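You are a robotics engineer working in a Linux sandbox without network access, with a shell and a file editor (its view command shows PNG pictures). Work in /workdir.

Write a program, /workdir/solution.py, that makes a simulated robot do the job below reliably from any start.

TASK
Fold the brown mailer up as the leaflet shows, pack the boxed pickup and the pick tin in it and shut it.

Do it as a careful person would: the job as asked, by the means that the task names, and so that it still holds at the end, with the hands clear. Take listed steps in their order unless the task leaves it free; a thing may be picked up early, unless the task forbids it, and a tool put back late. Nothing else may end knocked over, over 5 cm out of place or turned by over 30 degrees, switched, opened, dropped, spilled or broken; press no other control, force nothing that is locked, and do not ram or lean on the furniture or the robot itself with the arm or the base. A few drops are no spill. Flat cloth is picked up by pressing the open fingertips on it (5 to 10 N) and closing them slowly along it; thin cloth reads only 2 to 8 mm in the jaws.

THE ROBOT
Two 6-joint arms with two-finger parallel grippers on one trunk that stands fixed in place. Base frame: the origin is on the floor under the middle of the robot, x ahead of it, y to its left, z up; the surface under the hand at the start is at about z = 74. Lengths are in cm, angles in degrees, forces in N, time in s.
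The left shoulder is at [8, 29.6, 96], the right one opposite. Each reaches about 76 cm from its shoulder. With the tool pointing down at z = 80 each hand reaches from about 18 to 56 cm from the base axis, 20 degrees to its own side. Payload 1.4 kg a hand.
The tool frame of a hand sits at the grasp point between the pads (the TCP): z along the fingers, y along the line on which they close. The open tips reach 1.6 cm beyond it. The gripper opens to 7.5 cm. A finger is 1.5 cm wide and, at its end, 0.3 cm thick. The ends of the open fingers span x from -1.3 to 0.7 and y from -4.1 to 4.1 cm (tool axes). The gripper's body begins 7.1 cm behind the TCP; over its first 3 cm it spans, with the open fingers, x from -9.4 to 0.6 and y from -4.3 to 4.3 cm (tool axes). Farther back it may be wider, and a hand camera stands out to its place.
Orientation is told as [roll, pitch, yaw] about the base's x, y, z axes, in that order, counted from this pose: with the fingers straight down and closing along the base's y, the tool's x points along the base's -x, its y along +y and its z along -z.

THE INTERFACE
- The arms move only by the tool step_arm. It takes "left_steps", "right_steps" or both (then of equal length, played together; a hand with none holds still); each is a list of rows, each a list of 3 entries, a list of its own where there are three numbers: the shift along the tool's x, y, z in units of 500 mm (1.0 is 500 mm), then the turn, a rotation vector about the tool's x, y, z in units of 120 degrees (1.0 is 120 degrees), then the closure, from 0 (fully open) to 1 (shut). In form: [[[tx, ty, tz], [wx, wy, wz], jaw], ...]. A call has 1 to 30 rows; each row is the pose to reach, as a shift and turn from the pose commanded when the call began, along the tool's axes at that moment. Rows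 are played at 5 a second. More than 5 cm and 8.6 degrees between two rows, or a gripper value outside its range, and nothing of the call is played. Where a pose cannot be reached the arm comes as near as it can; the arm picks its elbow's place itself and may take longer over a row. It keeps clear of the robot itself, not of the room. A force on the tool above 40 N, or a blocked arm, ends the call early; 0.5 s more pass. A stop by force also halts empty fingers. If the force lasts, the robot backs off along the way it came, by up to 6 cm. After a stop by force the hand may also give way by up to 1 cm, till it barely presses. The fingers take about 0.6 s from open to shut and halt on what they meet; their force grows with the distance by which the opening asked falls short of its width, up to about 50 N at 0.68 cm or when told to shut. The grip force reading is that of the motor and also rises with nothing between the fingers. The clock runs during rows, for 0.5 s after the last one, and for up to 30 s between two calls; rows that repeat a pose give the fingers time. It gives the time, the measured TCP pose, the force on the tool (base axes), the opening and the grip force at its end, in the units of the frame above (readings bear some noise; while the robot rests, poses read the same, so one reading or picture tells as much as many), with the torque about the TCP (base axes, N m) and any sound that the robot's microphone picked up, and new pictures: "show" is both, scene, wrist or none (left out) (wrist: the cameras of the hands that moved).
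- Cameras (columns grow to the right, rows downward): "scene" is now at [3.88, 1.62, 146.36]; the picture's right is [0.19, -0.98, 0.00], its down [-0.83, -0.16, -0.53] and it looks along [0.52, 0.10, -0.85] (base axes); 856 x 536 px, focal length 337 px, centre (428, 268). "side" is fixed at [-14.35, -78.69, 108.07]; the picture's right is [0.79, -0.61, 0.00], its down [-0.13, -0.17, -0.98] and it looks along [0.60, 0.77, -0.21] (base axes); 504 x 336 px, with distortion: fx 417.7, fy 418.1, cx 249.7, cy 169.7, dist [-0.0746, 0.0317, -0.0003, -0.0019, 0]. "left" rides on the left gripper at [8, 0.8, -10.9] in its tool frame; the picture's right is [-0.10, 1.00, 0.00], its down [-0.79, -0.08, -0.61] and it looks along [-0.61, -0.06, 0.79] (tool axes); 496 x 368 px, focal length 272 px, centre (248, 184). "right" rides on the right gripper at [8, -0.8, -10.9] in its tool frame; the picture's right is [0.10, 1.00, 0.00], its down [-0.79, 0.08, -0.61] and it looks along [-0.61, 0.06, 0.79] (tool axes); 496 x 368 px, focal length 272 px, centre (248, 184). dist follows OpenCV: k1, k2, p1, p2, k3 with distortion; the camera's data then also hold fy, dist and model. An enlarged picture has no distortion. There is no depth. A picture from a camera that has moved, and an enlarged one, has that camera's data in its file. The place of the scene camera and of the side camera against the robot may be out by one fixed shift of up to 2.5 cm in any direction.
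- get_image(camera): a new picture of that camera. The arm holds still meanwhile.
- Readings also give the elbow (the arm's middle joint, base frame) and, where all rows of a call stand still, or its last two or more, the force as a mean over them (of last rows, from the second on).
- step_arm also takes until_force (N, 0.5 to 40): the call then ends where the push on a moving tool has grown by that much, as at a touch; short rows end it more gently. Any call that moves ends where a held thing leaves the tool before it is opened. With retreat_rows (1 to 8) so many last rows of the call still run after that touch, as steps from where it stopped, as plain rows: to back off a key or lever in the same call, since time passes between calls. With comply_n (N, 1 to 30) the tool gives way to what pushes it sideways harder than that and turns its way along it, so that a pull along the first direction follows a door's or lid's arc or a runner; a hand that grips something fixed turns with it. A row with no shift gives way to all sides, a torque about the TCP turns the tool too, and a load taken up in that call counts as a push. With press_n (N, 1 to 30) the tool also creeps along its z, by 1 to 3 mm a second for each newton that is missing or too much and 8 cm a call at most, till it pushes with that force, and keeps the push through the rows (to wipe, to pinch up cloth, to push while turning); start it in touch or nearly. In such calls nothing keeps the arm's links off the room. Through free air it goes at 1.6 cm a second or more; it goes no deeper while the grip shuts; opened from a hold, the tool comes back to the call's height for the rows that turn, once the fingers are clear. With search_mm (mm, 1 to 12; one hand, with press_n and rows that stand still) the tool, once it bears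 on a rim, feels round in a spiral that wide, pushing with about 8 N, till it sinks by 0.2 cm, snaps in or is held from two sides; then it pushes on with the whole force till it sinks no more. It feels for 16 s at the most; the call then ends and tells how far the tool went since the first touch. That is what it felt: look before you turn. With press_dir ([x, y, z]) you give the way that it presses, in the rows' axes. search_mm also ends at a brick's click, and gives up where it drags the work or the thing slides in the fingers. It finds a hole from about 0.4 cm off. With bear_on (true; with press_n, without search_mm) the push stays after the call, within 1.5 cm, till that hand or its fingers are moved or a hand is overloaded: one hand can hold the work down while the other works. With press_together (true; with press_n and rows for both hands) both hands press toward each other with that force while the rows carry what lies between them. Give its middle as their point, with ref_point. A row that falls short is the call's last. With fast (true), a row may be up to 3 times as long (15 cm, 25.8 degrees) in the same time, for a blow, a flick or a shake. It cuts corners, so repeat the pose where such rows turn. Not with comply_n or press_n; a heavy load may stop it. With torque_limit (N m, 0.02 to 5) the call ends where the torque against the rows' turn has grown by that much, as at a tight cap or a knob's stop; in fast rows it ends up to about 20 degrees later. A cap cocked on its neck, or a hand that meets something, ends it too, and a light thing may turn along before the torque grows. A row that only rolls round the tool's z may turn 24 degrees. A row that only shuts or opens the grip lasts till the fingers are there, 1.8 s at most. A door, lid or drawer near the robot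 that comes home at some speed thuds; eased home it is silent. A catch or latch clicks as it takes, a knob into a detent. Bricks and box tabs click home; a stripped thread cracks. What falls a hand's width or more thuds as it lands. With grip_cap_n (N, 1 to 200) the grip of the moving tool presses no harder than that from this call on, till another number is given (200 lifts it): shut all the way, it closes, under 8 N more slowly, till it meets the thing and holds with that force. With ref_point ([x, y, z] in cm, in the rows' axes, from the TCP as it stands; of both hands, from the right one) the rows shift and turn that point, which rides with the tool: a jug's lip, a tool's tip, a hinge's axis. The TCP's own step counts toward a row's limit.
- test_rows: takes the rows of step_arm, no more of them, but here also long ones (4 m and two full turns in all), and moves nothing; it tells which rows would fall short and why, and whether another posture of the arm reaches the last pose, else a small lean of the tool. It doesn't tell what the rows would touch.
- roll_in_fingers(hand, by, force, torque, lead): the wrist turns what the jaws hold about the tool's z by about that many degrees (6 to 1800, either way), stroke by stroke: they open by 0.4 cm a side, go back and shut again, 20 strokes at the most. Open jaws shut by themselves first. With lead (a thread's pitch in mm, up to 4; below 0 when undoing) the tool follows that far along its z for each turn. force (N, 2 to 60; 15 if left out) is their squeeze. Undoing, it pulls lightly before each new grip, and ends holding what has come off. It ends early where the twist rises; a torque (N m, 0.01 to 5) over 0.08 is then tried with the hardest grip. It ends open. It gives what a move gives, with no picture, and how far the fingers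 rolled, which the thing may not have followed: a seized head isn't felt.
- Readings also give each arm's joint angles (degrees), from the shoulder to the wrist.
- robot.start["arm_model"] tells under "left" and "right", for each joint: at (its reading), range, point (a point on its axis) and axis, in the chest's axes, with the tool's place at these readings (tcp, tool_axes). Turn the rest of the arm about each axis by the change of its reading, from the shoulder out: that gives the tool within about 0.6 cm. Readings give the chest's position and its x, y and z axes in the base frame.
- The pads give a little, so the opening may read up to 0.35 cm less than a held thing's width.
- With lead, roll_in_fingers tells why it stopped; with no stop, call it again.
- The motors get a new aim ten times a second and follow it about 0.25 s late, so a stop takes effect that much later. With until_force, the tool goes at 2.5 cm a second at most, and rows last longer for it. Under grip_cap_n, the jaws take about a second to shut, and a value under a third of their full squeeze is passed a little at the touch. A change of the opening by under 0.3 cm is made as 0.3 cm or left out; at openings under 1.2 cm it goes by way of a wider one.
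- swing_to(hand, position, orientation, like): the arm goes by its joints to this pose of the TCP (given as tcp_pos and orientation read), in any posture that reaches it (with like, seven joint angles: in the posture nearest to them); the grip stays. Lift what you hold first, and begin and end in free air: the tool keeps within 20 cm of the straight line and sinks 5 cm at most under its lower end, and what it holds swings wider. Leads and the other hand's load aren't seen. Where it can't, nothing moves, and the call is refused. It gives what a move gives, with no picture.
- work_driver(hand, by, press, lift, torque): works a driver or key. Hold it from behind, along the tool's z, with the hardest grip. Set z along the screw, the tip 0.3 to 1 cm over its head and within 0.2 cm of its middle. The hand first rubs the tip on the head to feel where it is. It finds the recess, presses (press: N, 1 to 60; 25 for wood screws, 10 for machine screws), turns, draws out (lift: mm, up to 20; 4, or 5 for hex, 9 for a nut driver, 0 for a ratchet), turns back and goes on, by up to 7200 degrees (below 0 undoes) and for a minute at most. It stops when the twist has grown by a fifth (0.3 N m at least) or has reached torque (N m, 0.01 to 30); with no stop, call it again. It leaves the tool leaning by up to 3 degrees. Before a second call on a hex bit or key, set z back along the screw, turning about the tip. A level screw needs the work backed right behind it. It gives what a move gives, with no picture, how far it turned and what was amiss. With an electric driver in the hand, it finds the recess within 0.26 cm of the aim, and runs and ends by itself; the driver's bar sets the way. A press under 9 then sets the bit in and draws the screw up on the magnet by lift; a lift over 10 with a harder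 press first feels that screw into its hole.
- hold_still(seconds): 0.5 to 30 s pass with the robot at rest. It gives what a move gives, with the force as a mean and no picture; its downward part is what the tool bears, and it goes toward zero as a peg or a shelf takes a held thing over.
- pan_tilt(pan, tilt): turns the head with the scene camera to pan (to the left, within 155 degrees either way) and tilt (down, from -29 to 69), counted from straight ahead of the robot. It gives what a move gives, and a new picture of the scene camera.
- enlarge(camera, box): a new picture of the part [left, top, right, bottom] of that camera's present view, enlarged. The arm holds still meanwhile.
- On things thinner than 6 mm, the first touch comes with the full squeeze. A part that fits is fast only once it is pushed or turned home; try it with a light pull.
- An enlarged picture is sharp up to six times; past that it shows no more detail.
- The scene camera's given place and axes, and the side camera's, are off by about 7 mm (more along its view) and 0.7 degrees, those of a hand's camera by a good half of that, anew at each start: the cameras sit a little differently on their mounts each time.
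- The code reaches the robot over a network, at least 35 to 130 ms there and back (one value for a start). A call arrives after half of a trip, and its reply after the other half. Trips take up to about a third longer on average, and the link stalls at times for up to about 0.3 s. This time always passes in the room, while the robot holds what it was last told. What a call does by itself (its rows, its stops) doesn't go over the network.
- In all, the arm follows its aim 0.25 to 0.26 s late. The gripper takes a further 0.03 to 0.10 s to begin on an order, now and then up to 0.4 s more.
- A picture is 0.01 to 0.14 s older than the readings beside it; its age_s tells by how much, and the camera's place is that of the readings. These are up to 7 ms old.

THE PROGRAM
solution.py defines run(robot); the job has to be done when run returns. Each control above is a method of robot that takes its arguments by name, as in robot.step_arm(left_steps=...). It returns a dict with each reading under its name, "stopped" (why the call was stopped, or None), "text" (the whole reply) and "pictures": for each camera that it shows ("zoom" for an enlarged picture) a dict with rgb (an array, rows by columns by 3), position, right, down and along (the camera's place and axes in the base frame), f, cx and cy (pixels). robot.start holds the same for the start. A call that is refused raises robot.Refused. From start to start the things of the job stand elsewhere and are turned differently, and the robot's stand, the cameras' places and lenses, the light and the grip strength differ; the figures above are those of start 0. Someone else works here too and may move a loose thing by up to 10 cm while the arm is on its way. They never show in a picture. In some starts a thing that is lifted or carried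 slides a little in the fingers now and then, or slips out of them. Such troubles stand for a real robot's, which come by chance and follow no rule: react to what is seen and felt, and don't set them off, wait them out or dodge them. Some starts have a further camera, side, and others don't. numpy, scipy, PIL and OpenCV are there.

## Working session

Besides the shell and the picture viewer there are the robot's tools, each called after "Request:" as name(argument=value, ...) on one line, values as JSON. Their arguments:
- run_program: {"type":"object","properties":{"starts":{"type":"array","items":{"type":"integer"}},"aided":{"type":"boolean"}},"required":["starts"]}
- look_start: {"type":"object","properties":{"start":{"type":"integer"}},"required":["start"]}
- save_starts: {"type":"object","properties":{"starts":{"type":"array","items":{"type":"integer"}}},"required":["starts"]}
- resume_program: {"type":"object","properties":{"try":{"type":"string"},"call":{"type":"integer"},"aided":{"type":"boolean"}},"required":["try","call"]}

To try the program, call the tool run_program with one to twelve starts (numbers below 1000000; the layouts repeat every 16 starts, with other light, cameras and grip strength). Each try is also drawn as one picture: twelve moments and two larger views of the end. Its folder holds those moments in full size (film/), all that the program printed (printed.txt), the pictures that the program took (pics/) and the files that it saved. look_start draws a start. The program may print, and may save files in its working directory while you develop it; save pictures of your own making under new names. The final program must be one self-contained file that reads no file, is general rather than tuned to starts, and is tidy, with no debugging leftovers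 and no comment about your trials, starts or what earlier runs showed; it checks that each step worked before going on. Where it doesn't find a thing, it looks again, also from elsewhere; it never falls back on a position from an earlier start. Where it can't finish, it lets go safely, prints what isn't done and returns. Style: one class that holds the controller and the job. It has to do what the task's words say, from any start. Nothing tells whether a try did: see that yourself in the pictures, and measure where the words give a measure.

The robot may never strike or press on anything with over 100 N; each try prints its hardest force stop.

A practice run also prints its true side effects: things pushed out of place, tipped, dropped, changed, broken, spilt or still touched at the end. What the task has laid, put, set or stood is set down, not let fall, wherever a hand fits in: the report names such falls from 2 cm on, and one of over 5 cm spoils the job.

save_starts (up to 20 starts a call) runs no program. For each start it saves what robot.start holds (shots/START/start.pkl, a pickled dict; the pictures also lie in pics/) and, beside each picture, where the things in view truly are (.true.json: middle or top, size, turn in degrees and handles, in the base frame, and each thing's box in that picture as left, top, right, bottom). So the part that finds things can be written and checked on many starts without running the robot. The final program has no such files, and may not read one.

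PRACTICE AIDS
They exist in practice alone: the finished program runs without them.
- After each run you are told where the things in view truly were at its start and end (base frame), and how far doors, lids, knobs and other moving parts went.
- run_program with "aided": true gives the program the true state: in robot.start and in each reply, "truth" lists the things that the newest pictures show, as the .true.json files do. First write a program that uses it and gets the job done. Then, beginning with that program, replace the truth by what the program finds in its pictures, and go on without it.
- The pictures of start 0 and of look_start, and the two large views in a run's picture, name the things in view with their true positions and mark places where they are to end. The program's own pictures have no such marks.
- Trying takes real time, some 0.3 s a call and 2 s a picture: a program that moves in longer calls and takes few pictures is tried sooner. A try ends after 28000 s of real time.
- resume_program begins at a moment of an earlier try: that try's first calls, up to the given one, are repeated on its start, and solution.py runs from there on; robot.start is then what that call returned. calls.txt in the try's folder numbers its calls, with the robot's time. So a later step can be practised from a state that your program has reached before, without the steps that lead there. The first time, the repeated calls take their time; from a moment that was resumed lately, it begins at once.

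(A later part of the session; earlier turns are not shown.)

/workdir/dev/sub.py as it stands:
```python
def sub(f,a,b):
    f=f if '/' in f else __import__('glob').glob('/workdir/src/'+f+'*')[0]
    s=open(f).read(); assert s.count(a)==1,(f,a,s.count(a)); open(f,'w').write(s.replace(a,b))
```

```bash
cd /workdir && cat src/30_setup.py src/50_pack.py src/60_close.py src/70_job.py src/90_run.py
```

```text
    # ------------------------------------------------------------------ getting ready

    def move_away(self, goals):
        """Raise the hands, then take them to these waypoints."""
        paths = {}
        for hand, goal in goals.items():
            position, axes = true_pose(hand, *self.read_pose(hand), self.state[ARM[hand]])
            tip = position + axes @ TIP
            paths[hand] = [Way(vec(tip[0], tip[1], max(tip[2], TABLE + 13)), axes, self.gap[hand], 4.5), goal]
        try:
            self.move(paths, grip_cap_n=200)
        except Upset:
            self.move({hand: [goal] for hand, goal in goals.items()})
        for hand in goals:
            (position, axes), (wanted, wanted_axes) = self.read_pose(hand), self.command[hand]
            if np.linalg.norm(position - wanted) > 0.7 or np.linalg.norm(turn_of(axes @ wanted_axes.T)) > 2.5:
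                self.command[hand] = position, axes

    def stand_back(self):
        """Take the hands out of the scene camera's view of the table."""
        self.move_away({hand: Way(vec(32, -46 * hand, TABLE + 28), SQUARE @ grip(hand, 70, 30, 0), OPEN, 4.5) for hand in NAME})

    def park(self, *hands):
        """Take the hands to the mailer's sides, where their cameras see it."""
        origin = self.frame()[0]
        self.move_away({hand: Way(vec(np.clip(origin[0] - 3, 30, 40), origin[1] - 27 * hand, TABLE + 15),
                                  SQUARE @ grip(hand, 168, 10, 0), OPEN, 4.5) for hand in hands or NAME})

    def survey(self):
        """Find the flat blank, the table's edges and what stands on the table."""
        self.stand_back()
        for pan in (0, 30, -30):
            self.scene = self.call('pan_tilt', pan=pan, tilt=62)['pictures']['scene']
            view = self.view_of(self.scene)
            self.state[BLANK][:3] = 38, 0, 0
            self.state[BLANK][:3], score = self.find_mailer(view, range(0, 360, 5), 36)
            self.loosen(PLACE, (5, 5, 10))
            if score > 0.35 and self.fit(self.scene_view(self.corners()), WIDE):
                self.map_table(self.view_of(self.scene))
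                return
        raise Unfinished('the mailer was not found')

    def calibrate(self):
        """Look at the flat blank from many poses, to learn how the hands are off."""
        middle = vec(*np.clip(self.state[BLANK][:2], (34, -7), (40, 7)), TABLE)
        for (ahead, aside, height), *orientation in SIGHTS:
            self.move({hand: [Way(middle + (ahead, -aside * hand, height), SQUARE @ grip(hand, *orientation), OPEN, 4.5)]
                       for hand in NAME})
            for hand in NAME:
                view = self.wrist_view(hand)
                self.fit_fingertips(view)
                self.fit(view, WIDE)

    def plan(self):
        """Choose the leading hand and two places for the mailer: a near one to raise the back wall,
        and a farther one for the rest. The table has to bear the fingertips, and the hands need room."""
        def lack(field, need, place, points):
            spots = vec(*place[:2], 0) + np.pad(points, ((0, 0), (0, 1))) @ SQUARE.T
            return max(0, need - np.nan_to_num(sample(field, cells_of(spots)[None]), nan=-9).min())

        def cost(option):
            hand, near, far = option
            lacks = (lack(self.support, 1.6, near, [(5 * hand, -8), (18.5 * hand, 0), (-22.5 * hand, 0)]),
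                     lack(self.support, 2, far, [(25, 0), (-25, 0), (9, -6), (-9, -6)]),
                     lack(self.clearing, 1.5, near, [(x, 29.7) for x in (-7, 0, 7)] + [(14, 21), (-14, 21)]),
                     lack(self.clearing, 0, near, [(x * hand, 28) for x in range(10, 36, 5)]),
                     lack(self.clearing, 0, far, [(x, min(abs(x) + 2, 20)) for x in range(-35, 36, 5)]))
            awkward = abs(near[0] - 32.5) + abs(far[0] - 39.5) + 0.2 * (abs(near[1]) + abs(far[1])) + max(0, -4 - hand * far[1])
            return 10 * sum(lacks) + awkward + 0.5 * (hand == LEFT)

        return min(((hand, vec(x, y, -90), vec(far, y * share, -90)) for hand in NAME for x in np.arange(28.5, 39, 0.5)
                    for y in range(-12, 13, 2) for far in (38.5, 39.5, 41) for share in (1, 0.75, 0.5)), key=cost)

    def bring_to(self, goal):
        """Slide the mailer until it lies at goal = (x, y, yaw), if it isn't about there."""
        def arrived():
            miss = goal - self.state[PLACE]
            return abs(miss[0]) < 1.4 and abs(miss[1]) < 2.2 and abs(wrap(miss[2])) < 4.5

        self.achieve('the mailer is not in reach', arrived, self.slide_box if self.angle('front') > 65 else self.slide_blank, goal, tries=10)

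    def slide_box(self, goal):
        """Take the standing front wall between the fingers and slide the mailer by it."""
        hand, start = self.nearer_hand(), self.state[PLACE]
        self.take_front_wall(hand)
        for share in np.linspace(0.25, 1, 4):
            self.state[PLACE] = start + share * np.r_[(goal - start)[:2], wrap(goal[2] - start[2])]
            self.go(hand, self.by_front_wall(hand, 4.8, 0, 1))
        self.leave_front_wall(hand)

    def stroke(self, goal):
        """Where one stroke toward goal leaves the blank, and the fingertips' tracks and axes for it.
        The farther apart they press, the better the blank turns; but the table has to bear them."""
        origin, frame = self.frame()
        yaw = self.state[BLANK][2]
        wanted = wrap(goal[2] - yaw)
        sense = 1 if wanted > 0 else -1
        askew = (sense * (yaw + 90) + 62) % 90 - 62
        twist = sense * min(abs(wanted), 52 - askew)
        middles = origin + frame @ MIDDLE, vec(*goal[:2], TABLE) + turn([0, 0, goal[2]]) @ MIDDLE
        across = np.round(frame.T @ turn([0, 0, sense * askew]) @ (0, 1, 0))
        shares = np.linspace(0, 1, int(max(np.linalg.norm(middles[1] - middles[0]), abs(twist) / 4) / 2) + 3)
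        for spread in (15, 13, 11, 8):
            tracks = {hand: [self.on_card(hand, middles[0] + (middles[1] - middles[0]) * share - turn([0, 0, yaw + twist * share])
                                          @ (hand * spread * across + abs(across[0]) * MIDDLE)) for share in shares] for hand in NAME}
            if all(room(hand, [way.point], way.axes) > 8 and sample(self.support, cells_of([[way.point]])) > 1
                   for hand, track in tracks.items() for way in track):
                break
        return np.r_[(middles[1] - turn([0, 0, yaw + twist]) @ MIDDLE)[:2], wrap(yaw + twist)], tracks

    @staticmethod
    def on_card(hand, spot):
        """A waypoint with the shut fingers pressed on flat card, leaning clear of the other hand."""
        axes = SQUARE @ grip(hand, 180, 39, np.interp(spot[0], (26, 32, 54), (18, 0, -25)))
        return Way(spot + UP * (CARD + clearance(axes, 0) - 0.25), axes, 0, 1.3, -7 * UP)

    def slide_blank(self, goal):
        """One stroke toward goal = (x, y, yaw), with a fingertip of each hand pressed evenly on the card."""
        def drag(ways):
            for hand in NAME:
                excess = self.reading[NAME[hand] + '_wrist_force'][2] - 12
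                lifts[hand] = np.clip(lifts[hand] + np.clip(excess / 50, -0.1, 0.4), -0.3, 0.8)
            self.move({hand: [way._replace(point=way.point + lifts[hand] * UP)] for hand, way in ways.items()})

        stop, tracks = self.stroke(goal)
        lifts = dict.fromkeys(NAME, 0.0)
        self.move({hand: [track[0]._replace(point=track[0].point + UP * height, speed=speed, force=-force * UP)
                          for height, speed, force in ((10, 4.5, 0), (1.5, 3, 0), (0, 0.7, 0), (0, 0.7, 7))] for hand, track in tracks.items()})
        self.glance()
        for i in range(1, len(tracks[RIGHT])):
            ways = {hand: track[i]._replace(force=track[i].force + 4 * unit(track[i].point - track[i - 1].point)) for hand, track in tracks.items()}
            self.state[PLACE] += np.r_[(stop - self.state[PLACE])[:2], wrap(stop[2] - self.state[PLACE][2])] / (len(tracks[RIGHT]) - i)
            drag(ways)
        for _ in range(3):
            self.fit(self.follow_mailer())
            miss = np.r_[(stop - self.state[PLACE])[:2], wrap(stop[2] - self.state[PLACE][2])]
            if (np.abs(miss) < (0.6, 0.6, 1.5)).all() or abs(miss[2]) > 15 or abs(wrap(stop[2] - goal[2])) > 1:
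                break
            for hand, way in ways.items():
                more = vec(*miss[:2], 0) + np.cross(UP * np.radians(miss[2]), way.point - self.frame()[0])
                ways[hand] = way._replace(point=way.point + np.clip(0.8 * more, -2, 2), speed=1)
            drag(ways)
        self.move({hand: self.lift_off(hand, 10) for hand in NAME})

    # ------------------------------------------------------------------ packing

    def locate(self, hand):
        """Where a hand's item lies: by the scene camera, or else by the cameras of the hands."""
        self.stand_back()
        place = self.find_item(hand, self.scene_view())
        for spot in ((30, 40), (45, 35), (30, 15), (42, 5)):
            if place is None:
                self.go(hand, Way(vec(spot[0], -spot[1] * hand, TABLE + 26), SQUARE @ grip(hand, 90, 20, 0), OPEN, 4.5))
                place = self.find_item(hand, self.wrist_view(hand))
        if place is None:
            raise Unfinished(f'the {ITEM[hand].name} was not found')
        return place

    def on_item(self, hand, place):
        """The waypoint at which the open fingers stand round an item."""
        item = ITEM[hand]
        middle = vec(*place[:2], TABLE + place[3] + item.grip_height)
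        radial = atan2(*(middle - shoulder(hand))[1::-1])
        headings = place[2] + vec(0, 180) if item.length else radial + vec(0, 40, -40, 80, -80)
        options = [tool(fin, back) for back in (33, 20, 45) for fin in sorted(headings, key=lambda fin: abs(wrap(fin - radial)))]
        axes = easiest(hand, [middle, middle + 8 * UP], options)
        return Way(middle + item.nearer * unit(axes[:, 0] * (1, 1, 0)), axes, OPEN, 1.5)

    def pick_up(self, hand, place):
        """Take an item, with a look from just above it; returns the waypoint of the grip."""
        for _ in range(4):
            way = self.on_item(hand, place)
            self.go(hand, way._replace(point=way.point + UP - 8 * way.axes[:, 2], speed=4.5))
            place, before = self.find_item(hand, self.wrist_view(hand)), place
            if place is None:
                raise Upset('the item is gone')
            if np.linalg.norm(place[:2] - before[:2]) < 2.5:
                break
        way = self.on_item(hand, place)
        self.go(hand, way._replace(point=way.point + UP - 4 * way.axes[:, 2], speed=3), way)
        self.go(hand, *[way._replace(gap=0)] * 3, grip_cap_n=15)
        if abs(self.width(hand) - ITEM[hand].width + 0.1) > 0.5:
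            raise Upset('the grip missed')
        self.carrying = True
        return way._replace(gap=0)

    def set_down(self, hand, way):
        self.go(hand, way._replace(point=way.point + 1.7 * UP, speed=1.5), way._replace(speed=0.5))
        self.carrying = False
        way = way._replace(gap=self.width(hand) + 0.8)
        self.go(hand, way, way, way, way._replace(point=way.point + 3.5 * UP, speed=1.5))

    def leeway(self, hand):
        """For each cell of the map, how far an item there keeps from the room that the folding needs."""
        work = [vec(*place[:2], 0) + SQUARE @ (x, y, 0) for place in (self.near, self.far) for x in (-33, 33) for y in (-20, 32)]
        return distance_to(filled([cells_of(np.vstack([work, self.corners()]))])) - ITEM[hand].length / 2 - 3

    def clear_table(self):
        for hand in NAME:
            self.achieve(f'the {ITEM[hand].name} is in the way',
                         lambda: sample(self.leeway(hand), cells_of(self.locate(hand)[:2])[None, None]) > 0, self.set_aside, hand)

    def set_aside(self, hand):
        reach = np.linalg.norm((MAP - shoulder(hand))[..., :2], axis=2)
        lacks = 2 - self.leeway(hand), 6 - self.support, 9 - self.clearing, reach - 50, 32 - MAP[..., 0]
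        costs = np.linalg.norm(MAP[..., :2] - (42, self.near[1] - 40 * hand), axis=2) + 10 * np.maximum(lacks, 0).sum(0)
        spot = MAP.reshape(-1, 3)[costs.argmin()]
        held = self.pick_up(hand, self.locate(hand))
        aside = held._replace(point=spot + ITEM[hand].grip_height * UP, axes=tool(-20 * hand, atan2(-held.axes[2, 0], -held.axes[2, 2])))
        self.go(hand, held._replace(point=held.point + 1.7 * UP), aside._replace(point=aside.point + 1.7 * UP, speed=3))
        self.set_down(hand, aside)

    def packed(self, hand):
        origin, frame = self.frame()
        view = self.mailer_view()
        pixels = patches(self.colours(view)[hand])[:1]
        if not pixels:
            return False
        x, y, _ = (unproject(view, pixels[0].mean(0), ITEM[hand].height) - origin) @ frame
        return abs(x) < 7 and abs(y) < 4

    def pack(self, hand):
        """Carry an item low to the mailer's side, lift it in there, clear of the lid, and set it down."""
        item = ITEM[hand]
        held = self.pick_up(hand, self.locate(hand))
        axes, (x, y), height = grip(hand, 90, atan2(-held.axes[2, 0], -held.axes[2, 2]), 0), item.berth, item.grip_height + CARD
        self.go(hand, held._replace(point=held.point + 1.7 * UP), self.at((20 * hand, -2, height + 1.5), axes),
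                self.at((20 * hand, -2, height + 8.7), axes))
        self.glance()
        self.go(hand, self.at((x, -2, height + 8.7), axes), self.at((x, y, height + 8.2), axes))
        self.set_down(hand, self.at((x, y, height), axes))
        self.go(hand, self.at((x, y - 2, 12), axes, self.gap[hand], 2))

    # ------------------------------------------------------------------ shutting

    def on_lid(self, point, axes, gap=0.0, speed=3.0, force=(0, 0, 0), lid=None):
        """A waypoint that rides with the lid, told as if the lid stood upright."""
        tipped = turn([self.angle('back') - 90 + (self.angle('lid') if lid is None else lid), 0, 0])
        return self.at(HINGE + tipped @ (point - HINGE), tipped @ axes, gap, speed, tipped @ force)

    def by_lid_side(self, hand, aside, gap, speed=2.0, force=(0, 0, 0)):
        """A waypoint with the fingers on both faces of the upright lid and its flat wing."""
        return self.on_lid(vec(hand * aside, 5.64, 10.3), grip(hand, 180, 65, 0), gap, speed, force, 0)

    def behind_tuck(self, hand, angle, radius=5.2, push=0.0, speed=1.0):
        along, onward = vec(0, -sin(angle), cos(angle)), vec(0, -cos(angle), -sin(angle))
        axes = grip(hand, 180, 52, np.interp(angle, (70, 170), (-3, -32)))
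        return self.on_lid(vec(-2.5 * hand, 5.64, 18.04) + radius * along - 0.5 * onward, axes, 0, speed, push * onward, 0)

    def behind_wing(self, hand, angle, radius=4.6, push=0.0, speed=1.0):
        along, onward = vec(hand * cos(angle), -sin(angle), 0), vec(-hand * sin(angle), -cos(angle), 0)
        axes = grip(hand, 90, np.interp(angle, (20, 75, 150), (11, 28, 50)), 62)
        return self.on_lid(vec(8.2 * hand, 5.64, 12.1) + radius * along - 0.6 * onward, axes, 0, speed, push * onward, 0)

    def by_front_wall(self, hand, height, gap, speed=2.0, ahead=0.0, force=0.0):
        lean = turn([90 - self.angle('front'), 0, 0])
        return self.at(lean @ (3.5 * hand, ahead, height) - (0, 5.64, 0), lean @ grip(hand, 180, 30, 0), gap, speed, -force * UP)

    def take_front_wall(self, hand):
        self.go(hand, self.by_front_wall(hand, 12, 3.5, 4.5, -3), self.by_front_wall(hand, 8.3, 3.5))
        self.glance()
        self.go(hand, self.by_front_wall(hand, 4.8, 3.5))
        self.go(hand, *[self.by_front_wall(hand, 4.8, 0)] * 2, grip_cap_n=25)

    def leave_front_wall(self, hand):
        self.go(hand, *[self.by_front_wall(hand, 4.8, 3)] * 3, self.by_front_wall(hand, 8.3, 3), self.by_front_wall(hand, 12, 3, 3, -3))

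    def over_corner(self, hand, lid, along, gap, lean, force=1.5, speed=1.0):
        """A waypoint with the far fingertip on the lid, along from its hinge, and the near one before the tuck."""
        outward = vec(0, cos(lid), sin(lid))
        far = HINGE + (hand, 0, 0) + along * vec(0, -sin(lid), cos(lid)) + 0.3 * outward
        return self.at(far - gap / 2 * vec(0, cos(lean), -sin(lean)), grip(hand, 180, 35, lean), gap, speed, -force * UP)

    def squeezing(self, hand, lid, lean, tuck=118, radius=3.5):
        """over_corner() with the near fingertip folding the tuck, so that the two pushes balance."""
        slope = 90 - lid - lean
        return self.over_corner(hand, lid, 11 - radius * sin(tuck - slope) / sin(slope), radius * sin(tuck) / sin(slope) + 0.4, lean, 5)

    def fold_tuck(self, hand):
        """Fold the tuck flap, but not so far that it loses its spring: that is what keeps the lid shut."""
        self.unsure.add('tuck')
        self.go(-hand, self.by_lid_side(-hand, 18, 4, 4.5), self.by_lid_side(-hand, 7.1, 4))
        self.go(-hand, *[self.by_lid_side(-hand, 7.1, 0)] * 2, grip_cap_n=40)
        behind = self.behind_tuck(hand, -18, speed=2)
        self.go(hand, behind._replace(point=behind.point + (-3, -11 * hand, 3), speed=4.5),
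                behind._replace(point=behind.point + 3 * UP), behind)
        for angle in range(10, 131, 15):
            push = np.interp(angle, (10, 50, 100), (4, 5, 4))
            self.move({hand: [self.behind_tuck(hand, angle, push=push)],
                       -hand: [self.by_lid_side(-hand, 7.1, 0, force=vec(0, 0.7 * push * cos(angle), 0))]})
        self.wait(8)
        back = [self.behind_tuck(hand, angle) for angle in (110, 90, 70, 55)]
        self.move({hand: back + [back[-1]._replace(point=back[-1].point + (0, -10 * hand, 3), speed=3)],
                   -hand: [self.by_lid_side(-hand, 7.1, 0)]})
        self.go(-hand, *[self.by_lid_side(-hand, 7.1, 3)] * 3, self.by_lid_side(-hand, 18, 3))
        self.expect({'tuck': 76})

    def fold_wing(self, hand):
        self.unsure.add(('wing', hand))
        self.take_front_wall(-hand)
        self.go(-hand, self.by_front_wall(-hand, 4.8, 0, force=6))
        outside = self.behind_wing(hand, -22, 8, speed=3)
        self.go(hand, outside._replace(point=outside.point + (0, -3 * hand, 3), speed=4.5), outside, self.behind_wing(hand, -22),
                *[self.behind_wing(hand, angle, push=1 + angle / 60) for angle in range(5, 171, 15)])
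        self.wait(10)
        back = [self.behind_wing(hand, angle) for angle in (150, 130, 110, 90, 70)]
        self.go(hand, *back, back[-1]._replace(point=back[-1].point + (0, -8 * hand, 3), speed=3))
        self.leave_front_wall(-hand)
        self.expect({('wing', hand): 95})

    def shut_lid(self, hand):
        """Lower the lid with the tuck flap squeezed in, so that it enters behind the front wall; then press it home."""
        above = self.over_corner(hand, -4, 14.5, 5.4, 0, 0, 3)
        self.go(hand, above._replace(point=above.point + (-2, -14 * hand, 0), speed=4.5), above, grip_cap_n=20)
        self.go(hand, self.over_corner(hand, -4, 12, 5.4, 0, 2), self.over_corner(hand, -4, 11, 5.4, 0, 3),
                self.over_corner(hand, -3, 10, 5, 0, 4),
                *[self.squeezing(hand, lid, np.interp(lid, (0, 35, 62), (0, 3, -22)), 118, 4.1)
                  for lid in (2, 8, 16, 24, 35, 42, 48, 54, 58, 62)],
                *[self.over_corner(hand, lid, 6.2, gap, lean, force) for lid, gap, lean, force in
                  ((64, 5.5, -4, 4), (66, OPEN, 0, 4), (78, OPEN, 0, 4), (88, OPEN, 0, 5), (90, OPEN, 0, 10))])
        self.wait(10)
        self.go(hand, self.over_corner(hand, 80, 6.2, OPEN, 0, 0))
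        self.go(hand, *self.lift_off(hand, 20))
        self.expect({'lid': 90, 'tuck': 90})

    # ------------------------------------------------------------------ the job

    def withdraw(self):
        """Let go of whatever the hands hold and draw them back along their fingers."""
        self.carrying = False
        for hand in NAME:
            position, axes = true_pose(hand, *self.read_pose(hand), self.state[ARM[hand]])
            here = Way(position + axes @ TIP, axes, min(OPEN, self.width(hand) + 1.5) if self.width(hand) > 0.15 else 0, 1.5)
            try:
                self.go(hand, here, here, here._replace(point=here.point - 7 * axes[:, 2] + UP))
            except Upset:
                pass

    def achieve(self, trouble, done, step, argument, place=None, tries=4):
        """Do a step, with the mailer at its place, and look, until it is done."""
        for _ in range(tries):
            if done():
                return
            if place is not None:
                self.bring_to(place)
            try:
                step(argument)
            except Upset:
                self.withdraw()
            self.look()
        if not done():
            raise Unfinished(trouble)

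    def prepare(self):
        self.survey()
        self.calibrate()
        self.lead, self.near, self.far = self.plan()
        self.clear_table()
        self.bring_to(self.near)
        self.calibrate()
        self.clear_table()
        self.look()

    def nearer_hand(self):
        return LEFT if self.frame()[0][1] > 2 else RIGHT

    def stages(self):
        """What may be left undone, the test of it, the step for it, its hand and the mailer's place."""
        lead, far = self.lead, self.far
        yield 'the back wall is not up', lambda: self.angle('back') > 65, self.raise_back, lead, self.near
        yield 'the back wall is not up', lambda: self.angle('back') > 86, self.crease_back, lead, far
        yield ('the back wall is not upright', lambda: self.angle(('wing', lead)) < 6 and self.angle('back') + self.angle('lid') < 95,
               self.straighten_wing, lead, far)
        yield 'the front wall is not up', lambda: self.angle('front') > 80, self.raise_front, -lead, far
        for hand in (lead, -lead):
            yield (f'the {NAME[hand]} ears are not in',
                   lambda: min(self.angle(('front ear', hand)), self.angle(('back ear', hand))) > EAR_IN, self.fold_ears, hand, far)
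        for hand in (lead, -lead):
            yield f'the {NAME[hand]} side is not locked', lambda: hand in self.locked, self.fold_side, hand, far
        for hand in NAME:
            yield f'the {ITEM[hand].name} is not packed', lambda: self.packed(hand), self.pack, hand, far
        yield 'the tuck flap is not folded', lambda: self.angle('tuck') > 60, self.fold_tuck, self.nearer_hand(), far
        for hand in NAME:
            yield f'the {NAME[hand]} wing is not folded', lambda: self.angle(('wing', hand)) > 86, self.fold_wing, hand, far
        yield 'the lid is not shut', lambda: self.angle('lid') > 84, self.shut_lid, self.nearer_hand(), far


def run(robot):
    job = MailerJob(robot)
    try:
        job.prepare()
        for stage in job.stages():
            job.achieve(*stage)
    except (Unfinished, Upset) as trouble:
        job.withdraw()
        print('Not done:', trouble)
```

```bash
cd /workdir && cat dev/harness.py dev/job.py dev/full.py dev/tail.py dev/l dev/sub.py; cat dev/rec.py; ls runs | tail -20
```

```text
import pickle, glob, time
np.set_printoptions(precision=2, suppress=True, linewidth=170)
_log = open('log.txt', 'w'); _print = print
def print(*a): _print(*a, file=_log, flush=True)
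TRUE = {'front': 'front wall', 'back': 'back wall', 'lid': 'lid', 'tuck': 'tuck flap'}
for _s in NAME:
    for _k, _v in (('front ear', 'front ear'), ('back ear', 'back ear'), ('wing', 'lid wing'), ('outer', 'outer wall'), ('top', 'wall top'), ('inner', 'inner wall')):
        TRUE[_k, _s] = NAME[_s] + ' ' + _v
def short(n): return n if isinstance(n, str) else 'RL'[n[1] < 0] + ''.join(w[0] for w in n[0].split())
class Abort(Exception): pass
class Dev(MailerJob):
    def __init__(s, robot):
        s.T = {}; s.calls = 0; s.nrec = 0; s.fresh = set()
        if 'scene' not in (robot.start.get('pictures') or {}):
            robot.start['pictures'] = {'scene': None}
        super().__init__(robot); s.take(robot.start)
    def take(s, r):
        for t in r.get('truth') or []: s.T[t['name']] = t; s.fresh.add(t['name'])
    def call(s, control, **k):
        r = super().call(control, **k); s.calls += 1; s.take(r)
        if r.get('stopped'): print('STOP', s.calls, r['stopped'][:90])
        if r.get('sound') or 'click' in r['text'] or 'thud' in r['text']: print('SOUND', s.calls, r.get('sound') or [l for l in r['text'].split('\n') if 'click' in l or 'thud' in l])
        if 'short' in r['text'] and control == 'step_arm': print('SHORT', s.calls, '|'.join(l[:12] + l[l.find('('):][:130] for l in r['text'].split('\n') if 'short' in l))
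        if getattr(s, 'strict', 1) and (r.get('stopped') and 'held thing' not in r['stopped'] or ('short' in r['text'] and control == 'step_arm')):
            s.strict = 0; s.peek('abort', NAME); raise Abort
        return r
    def rows_to(s, hand, w):
        rows = super().rows_to(hand, w); sl = [joints_of(hand, p, a) for p, a, g in rows]; q, m = min(sl, key=lambda x: x[1])
        if m < 0: print('IK', s.calls, NAME[hand], 'slack %.0f' % m, q.round())
        return rows
    def ckpt(s, tag):
        print('CKPT', tag, 'call', s.calls, 't=%.0f' % s.reading['clock'])
        pickle.dump({k: v for k, v in s.__dict__.items() if k != 'robot'}, open('ck_%s.pkl' % tag, 'wb'))
    def restore(s, run, tag):
        rd = s.reading; s.__dict__.update(pickle.load(open(glob.glob('/workdir/runs/%s*/ck_%s.pkl' % (run, tag))[0], 'rb'))); s.reading.update(rd)
    def true_angles(s): return {n: s.T['brown mailer ' + v]['now'] for n, v in TRUE.items() if 'brown mailer ' + v in s.T}
    def tell(s, tag=''):
        m = s.T['brown mailer']
        print('%-10s t=%.0f' % (tag, s.reading['clock']), m['centre'], m['yaw'], m['tilt'],
              ' '.join('%s%s=%.0f' % (short(n), '' if 'brown mailer ' + TRUE[n] in s.fresh else '?', a) for n, a in s.true_angles().items() if abs(a) > .7))
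    def peek(s, tag='', hands=()):
        s.fresh = set(); v = s.scene_view(s.frame()[0] + vec([-14, -24, 0], [26, 24, 0], [0, 0, 18])); s.tell(tag)
        for h in hands: s.hand(h)
        return v
    def hand(s, h, tag=''):
        p, R = s.tip(h); rp, rR = s.read_pose(h); cp, cR = s.command[h]; F = s.frame()[1]
        print('   ', tag, NAME[h], 'tip', p, 'lag', (rp + rR @ TIP - cp - cR @ TIP) @ F, 'rot', (turn_of(rR @ cR.T) @ F).round(1), 'F', (vec(*s.reading[NAME[h] + '_wrist_force']) @ F).round(1), 'w', s.width(h))
    def record(s, tag, views):
        s.nrec += 1
        pickle.dump(dict(tag=tag, state=s.state.copy(), doubt=s.doubt.copy(), T=dict(s.T), angles=s.true_angles(),
                         views=[dict(v, logs=None, rgb=cv2.imencode('.png', v['rgb'])[1]) for v in views]), open('rec_%02d.pkl' % s.nrec, 'wb'))
    def sync(s, tag='', refit=True):
        s.fresh = set(); views = [s.scene_view(s.corners())] + [s.wrist_view(h) for h in NAME]
        for n, a in s.true_angles().items(): s.state[56 + INDEX[n]] = a
        s.record(tag, views); m = s.T['brown mailer']
        if refit:
            s.state[54:57] = s.true_place(); s.loosen(np.arange(54, 57), [.5, .5, 1.5]); s.loosen(np.arange(57, len(s.state)), np.full(17, .5)[:len(s.state) - 57])
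            print('    fit', ['%.2f' % s.fit(v) for v in views])
        s.tell(tag)
    def true_place(s):
        m = s.T['brown mailer']; return vec(*m['centre'][:2], m['yaw']) + getattr(s, 'bias', 0)
    def note_bias(s):
        s.bias = 0; s.bias = s.state[54:57] - s.true_place(); print('bias', s.bias)
    def fit_place(s):
        v = s.scene_view(s.corners())
        for n, a in s.true_angles().items(): s.state[56 + INDEX[n]] = a
        if s.T['brown mailer']['tilt'] < 2: s.state[54:57] = s.true_place()
        s.loosen(np.arange(54, 57), [.5, .5, 1.5]); return s.fit(v)
    def trace(s, hand, path, names, every=1):
        F = s.frame()[1]
        for i in range(0, len(path), every):
            s.go(hand, *path[i:i + every]); s.scene_view(s.corners()); rp, rR = s.read_pose(hand); cp, cR = s.command[hand]; a = s.true_angles()
            print('    %2d' % i, 'tip', s.tip(hand)[0].round(1), 'lag', ((rp + rR @ TIP - cp - cR @ TIP) @ F).round(1), 'F', (vec(*s.reading[NAME[hand] + '_wrist_force']) @ F).round(),
                  ' '.join('%s=%.0f' % (short(n), a.get(n, -999)) for n in names), s.T['brown mailer']['centre'][:2], s.T['brown mailer']['yaw'], s.T['brown mailer']['tilt'])
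    def shove(s, h, name, goal):
        t=s.T[name]; c=vec(*t['centre']); fin=wrap(t['yaw']-(45 if h==RIGHT else -45)); fin=(fin+90)%180-90+(45 if h==RIGHT else -45); A=tool(fin); c[2]=TABLE+.8; g=vec(*goal,TABLE+.9)
        s.go(h,Way(c+10*UP,A,OPEN,4.5),Way(c,A,OPEN,2)); s.go(h,*[Way(c,A,0)]*3,grip_cap_n=15); print('w',s.width(h))
        s.go(h,Way(c+1.5*UP,A,0,1),Way(g+1.5*UP,A,0,3),Way(g,A,0,.7)); s.go(h,Way(g,A,OPEN),Way(g,A,OPEN),Way(g+10*UP,A,OPEN),grip_cap_n=200); s.park(h)
    def closeup(s, h, point, half=60):
        v=s.wrist_view(h); o,F=s.frame(); u=project(v,o+F@vec(*point)); u=np.clip(u,(half,half*.74),(496-half,368-half*.74))
        z=s.view_of(s.call('enlarge',camera=NAME[h],box=[int(u[0]-half),int(u[1]-half*.74),int(u[0]+half),int(u[1]+half*.74)])['pictures']['zoom'],h); s.record('close',[z]); return z

class Job(Dev):
    strict=0; inject=True; stage=''; last={}; bias=0; give_up=2
    def call(s, control, **k):
        r=MailerJob.call(s,control,**k); s.calls+=1; s.take(r)
        if r.get('stopped') and ('held thing' not in r['stopped'] or s.carrying): print('  STOP',s.calls,s.where(),r['stopped'][:70])
        h=re.findall('heard:(.*)',r['text'])
        if h: print('  heard',s.calls,s.where(),h[0][:40])
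        if 'out of reach' in r['text'] and control=='step_arm': print('  SHORT',s.calls,s.where(),'|'.join(l[:12]+l[l.find('('):][:100] for l in r['text'].split('\n') if 'short' in l))
        return r
    watch=(); watching=()
    def move(s,paths,**k):
        try: super().move(paths,**k)
        finally:
            w=s.where(2)
            if s.watch and w.split(':')[0] in s.watching: s.show(list(paths)[0])
    split=0
    def go(s,h,*w,**k):
        n=s.split if s.split and s.where().split(':')[0] in s.watching else len(w)
        for i in range(0,len(w),n): s.move({h:w[i:i+n]},**k)
    def show(s,h):
                w=s.where(); s.fresh=set(); s.scene_view(s.frame()[0]+vec([-12,-22,0],[22,22,0],[0,0,16])); a=s.true_angles(); m=s.T['brown mailer']; F=s.frame()[1]
                o=s.true_place()-s.state[54:57]
                print('  ',s.calls,w[:4]+w[w.find(':'):],'RL'[h<0],s.tip(h)[0].round(1),'F',(vec(*s.reading[NAME[h]+'_wrist_force'])@F).round(),*(['H',(vec(*s.reading[NAME[-h]+'_wrist_force'])@F).round()] if getattr(s,'both',0) else ['w',s.width(h)]),' '.join(('%s=%.1f' if n in('front','back') else '%s=%.0f')%(short(n),a[n]) for n in [n if n in a else (n,s.side) for n in s.watch]),
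                      'off %.1f %.1f %.0f'%(*(vec(*o[:2],0)@F)[:2],wrap(o[2])) if max(abs(o[0]),abs(o[1]),abs(wrap(o[2]))/4)>.25 else '','tilt %.0f'%m['tilt'] if m['tilt']>1.5 else '')
                s.ckpt('c%d'%s.calls,0)
    def wait(s,t):
        super().wait(t)
        if s.watch and s.where().split(':')[0] in s.watching: s.show(s.side)
    def where(s,*_):
        import traceback
        f=[x for x in traceback.extract_stack() if x.name not in('where','show','call','move','go','shut','wait','rows_to','<dictcomp>','move_away')][-1]; return '%s:%d'%(f.name,f.lineno)
    def err(s):
        if 'brown mailer' not in s.T: return ''
        e=s.state[54:57]-s.true_place(); e[2]=wrap(e[2]); return 'err %.1f %.1f %.1f'%tuple(e)
    def survey(s):
        super().survey(); s.record('survey',[s.view_of(s.scene)])
    def calibrate(s):
        super().calibrate(); s.scene_view(s.corners()); s.bias=0; e=s.state[54:57]-s.true_place(); e[2]=wrap(e[2]); s.bias=e
    def plan(s):
        r=super().plan(); print('plan',r[0],r[1][:2],r[2][:2]); return r
    def find_item(s,h,v,*a):
        r=super().find_item(h,v,*a); t=s.T.get(ITEM[h].name)
        if v['hand'] or r is None:
            s.record('item%d'%h,[v]); b=s.bias+np.zeros(3)
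            if r is None or t is None or np.abs(r[:2]-t['centre'][:2]-b[:2]).max()>.6: print('  item',h,None if r is None or t is None else vec(*r[:2]-t['centre'][:2]-b[:2],(r[2]-t['yaw']+90)%180-90 if h<0 else 0).round(1))
        return r
    sliding=None
    def stroke(s,g):
        r=super().stroke(g); s.sliding=r[0]; return r
    def find_mailer(s,*a):
        r=super().find_mailer(*a); s.dbg3=r[1]; return r
    def fit(s,*a):
        r=super().fit(*a); s.shares=(getattr(s,'shares',[])+[r])[-3:]
        if s.where_fn()=='slide_blank':
            m=s.sliding-s.state[54:57]; m[2]=wrap(m[2]); t=s.sliding-s.true_place(); t[2]=wrap(t[2]); bad=np.abs((t-m)*(1,1,.3)).max()>.7
            s.dbg2.append('%s%s F%.0f,%.0f'%(m.round(1),'/%s! %.2f'%(t.round(1),s.dbg3) if bad else '',*[s.reading[NAME[h]+'_wrist_force'][2] for h in NAME]))
        return r
    def where_fn(s):
        import sys; return sys._getframe(2).f_code.co_name
    def hold_down(s,h,*a,**k):
        r=super().hold_down(h,*a,**k); F=np.linalg.norm(s.reading[NAME[h]+'_wrist_force'])
        if F>30 or F<8: print('  hold',s.calls,s.stage,'%.0f'%F)
        return r
    def slide_blank(s,*a):
        s.dbg2=[]; super().slide_blank(*a); print('  miss',*s.dbg2[:2],'..%d'%len(s.dbg2) if len(s.dbg2)>2 else '')
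    def withdraw(s):
        import sys; print('  upset',sys.exc_info()[1],'w',s.width(1),s.width(-1)); super().withdraw()
    def set_down(s,h,w):
        wd=s.width(h); super().set_down(h,w)
    def glance(s):
        try: super().glance()
        except Upset: print('  MOVED',s.calls,s.where(),s.err()); raise
        if s.stage=='slide_blank': s.dbg2.append('F%.0f,%.0f'%tuple(s.reading[NAME[h]+'_wrist_force'][2] for h in NAME))
        e=s.state[54:57]-s.true_place()
        if s.T['brown mailer']['tilt']<2 and (np.abs(e[:2]).max()>.45 or abs(wrap(e[2]))>1.5): print('  glance',s.calls,s.err())
    def mailer_view(s):
        s.lastview=super().mailer_view(); return s.lastview
    def raised(s,h,p,a):
        s.fresh=set(); r=super().raised(h,p,a); print('  pried',short(p),'%.0f/%.0f'%(r,s.true_angles()[p])); return r
    def refresh(s,panels=TRUE):
        for n in panels:
            if 'brown mailer '+TRUE[n] not in s.fresh and n not in('front','back'): s.scene_view(s.outlines(s.state[BLANK])[INDEX[n]].mean(0)[None])
    def record(s,tag,views):
        super().record(tag,views); f='rec_%02d.pkl'%s.nrec; r=pickle.load(open(f,'rb')); r['fresh']=[n for n in TRUE if 'brown mailer '+TRUE[n] in s.fresh]; r['bias']=s.bias; r['panels']=getattr(s,'panels',()); pickle.dump(r,open(f,'wb'))
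    def find_angles(s,views,panels):
        s.refresh(panels); s.panels=set(panels); s.record(('look ' if len(views)>2 else 'raised ')+s.stage,views); super().find_angles(views,panels)
    def look(s):
        s.fresh=set(); super().look(); A=s.true_angles(); m=s.T['brown mailer']; e=s.err(); out=[]
        for n,a in A.items():
            b=s.angle(n); fresh='brown mailer '+TRUE[n] in s.fresh; off=fresh and abs(a-b)>(12 if 'ear' in n[0] else 3.5)
            if off and abs(a-s.last.get((n,'t'),999))>3 or abs(b-s.last.get(n,0))>3.5: out.append('%s=%.0f%s'%(short(n),b,'/%.0f!'%a if off else '')); s.last={**s.last,n:b,(n,'t'):a}
        if s.stage[:3]!='set': print('%s %d'%(s.stage,s.calls),'(%.1f %.1f %.0f)'%(*m['centre'][:2],m['yaw']),e if max(abs(float(x))*w for x,w in zip(e.split()[1:],(1,1,.3)))>.35 else '','' if s.shares[0]>.4 and min(s.shares)>0 else 'fit %s'%vec(*s.shares).round(1),'TILT' if m['tilt']>3 else '',*out)
    def achieve(s,trouble,done,step,a,place=None,tries=4):
        def named(x): s.side=a; s.stage=step.__name__+('RL'[a<0] if isinstance(a,int) else ''); step(x)
        super().achieve(trouble,done,named,a,place,tries=tries if tries>4 else min(tries,s.give_up))
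    def ckpt(s,tag,txt=1):
        pickle.dump({k:v for k,v in s.__dict__.items() if k not in('robot','lastview')},open('ck_%s.pkl'%tag,'wb')); txt and _print('CALL',s.calls,file=open('ck_%s.txt'%tag,'w'))
def work(d,first=0,last=99):
    try:
        if not first: d.prepare()
        for i,stage in enumerate(d.stages(),1):
            if first<=i<=last: d.ckpt(str(i)); d.achieve(*stage)
        last>90 and print('END',d.calls,[d.T[i.name]['centre'] for i in ITEM.values()])
    except (Unfinished,Upset) as t:
        print('NOT DONE',t); raise Abort
def run(robot): work(Job(robot))

_run=run
def run(robot):
    try: _run(robot)
    except Abort: pass
#!/bin/bash
cd /workdir; d=$(ls -d runs/* | sort -t/ -k2 -n | tail -${1:-1}); for x in $d; do echo "== $x"; cat $x/log.txt $x/printed.txt 2>/dev/null | cut -c1-220; done
def sub(f,a,b):
    f=f if '/' in f else __import__('glob').glob('/workdir/src/'+f+'*')[0]
    s=open(f).read(); assert s.count(a)==1,(f,a,s.count(a)); open(f,'w').write(s.replace(a,b))
import glob,pickle,json,time,sys
exec(''.join(open(f).read() for f in sorted(glob.glob('/workdir/src/[0-8]*.py'))))
np.set_printoptions(precision=1,suppress=True,linewidth=170)
def short(n): return n if isinstance(n, str) else 'RL'[n[1] < 0] + ''.join(w[0] for w in n[0].split())
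def load(f):
    r=pickle.load(open(f,'rb')); d=MailerJob.__new__(MailerJob); d.state=r['state'].copy(); d.doubt=r['doubt'].copy(); r['file']=f
    for v in r['views']:
        v['rgb']=cv2.imdecode(v['rgb'],1); v['logs']=np.log(cv2.GaussianBlur(v['rgb'].astype(np.float32)+6,(0,0),.7))
    return d,r
def recs(pat,tag=''):
    for f in sorted(glob.glob('/workdir/runs/%s/rec_*.pkl'%pat)):
        if pickle.load(open(f,'rb'))['tag'].startswith(tag): yield load(f)
def sheet(ims,cols=4,w=400):
    ims=[cv2.resize(i,(w,int(w*i.shape[0]/i.shape[1])),interpolation=cv2.INTER_AREA) for i in ims]; h=max(i.shape[0] for i in ims)
    ims=[np.pad(i,((0,h-i.shape[0]),(0,0),(0,0))) for i in ims]
    while len(ims)%cols: ims.append(ims[0]*0)
    cv2.imwrite('/tmp/a.png',np.vstack([np.hstack(ims[i:i+cols]) for i in range(0,len(ims),cols)])[...,::-1])
def draw(d,v,blank=None,color=(0,255,0),im=None):
    im=v['rgb'].copy() if im is None else im
    for o in d.outlines(d.state[BLANK] if blank is None else blank): cv2.polylines(im,[np.clip(project(v,o),-3e3,3e3).astype(np.int32)],True,color)
    return im
092_start13
093_start13
094_start2
094_start5
094_start8
095_start8
096_start8
097_start8
098_start12
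098_start4
098_start5
099_start12
100_start0
100_start1
100_start3
100_start6
100_start7
100_start8
101_start1
102_start1
```

```bash
cd /workdir && python3 - <<'E'
import sys; sys.path.insert(0,'dev')
from sub import sub
sub('00',"0, 5.4, 1.7, 0.1, 0.55","0, 5.4, 1.7, 0.13, 0.55")
sub('00',"9, 5, 2.7, 0.16, 1.2","9, 5, 2.7, 0.2, 1.2")
E
dev/mk full
```

```text
(no output)
```

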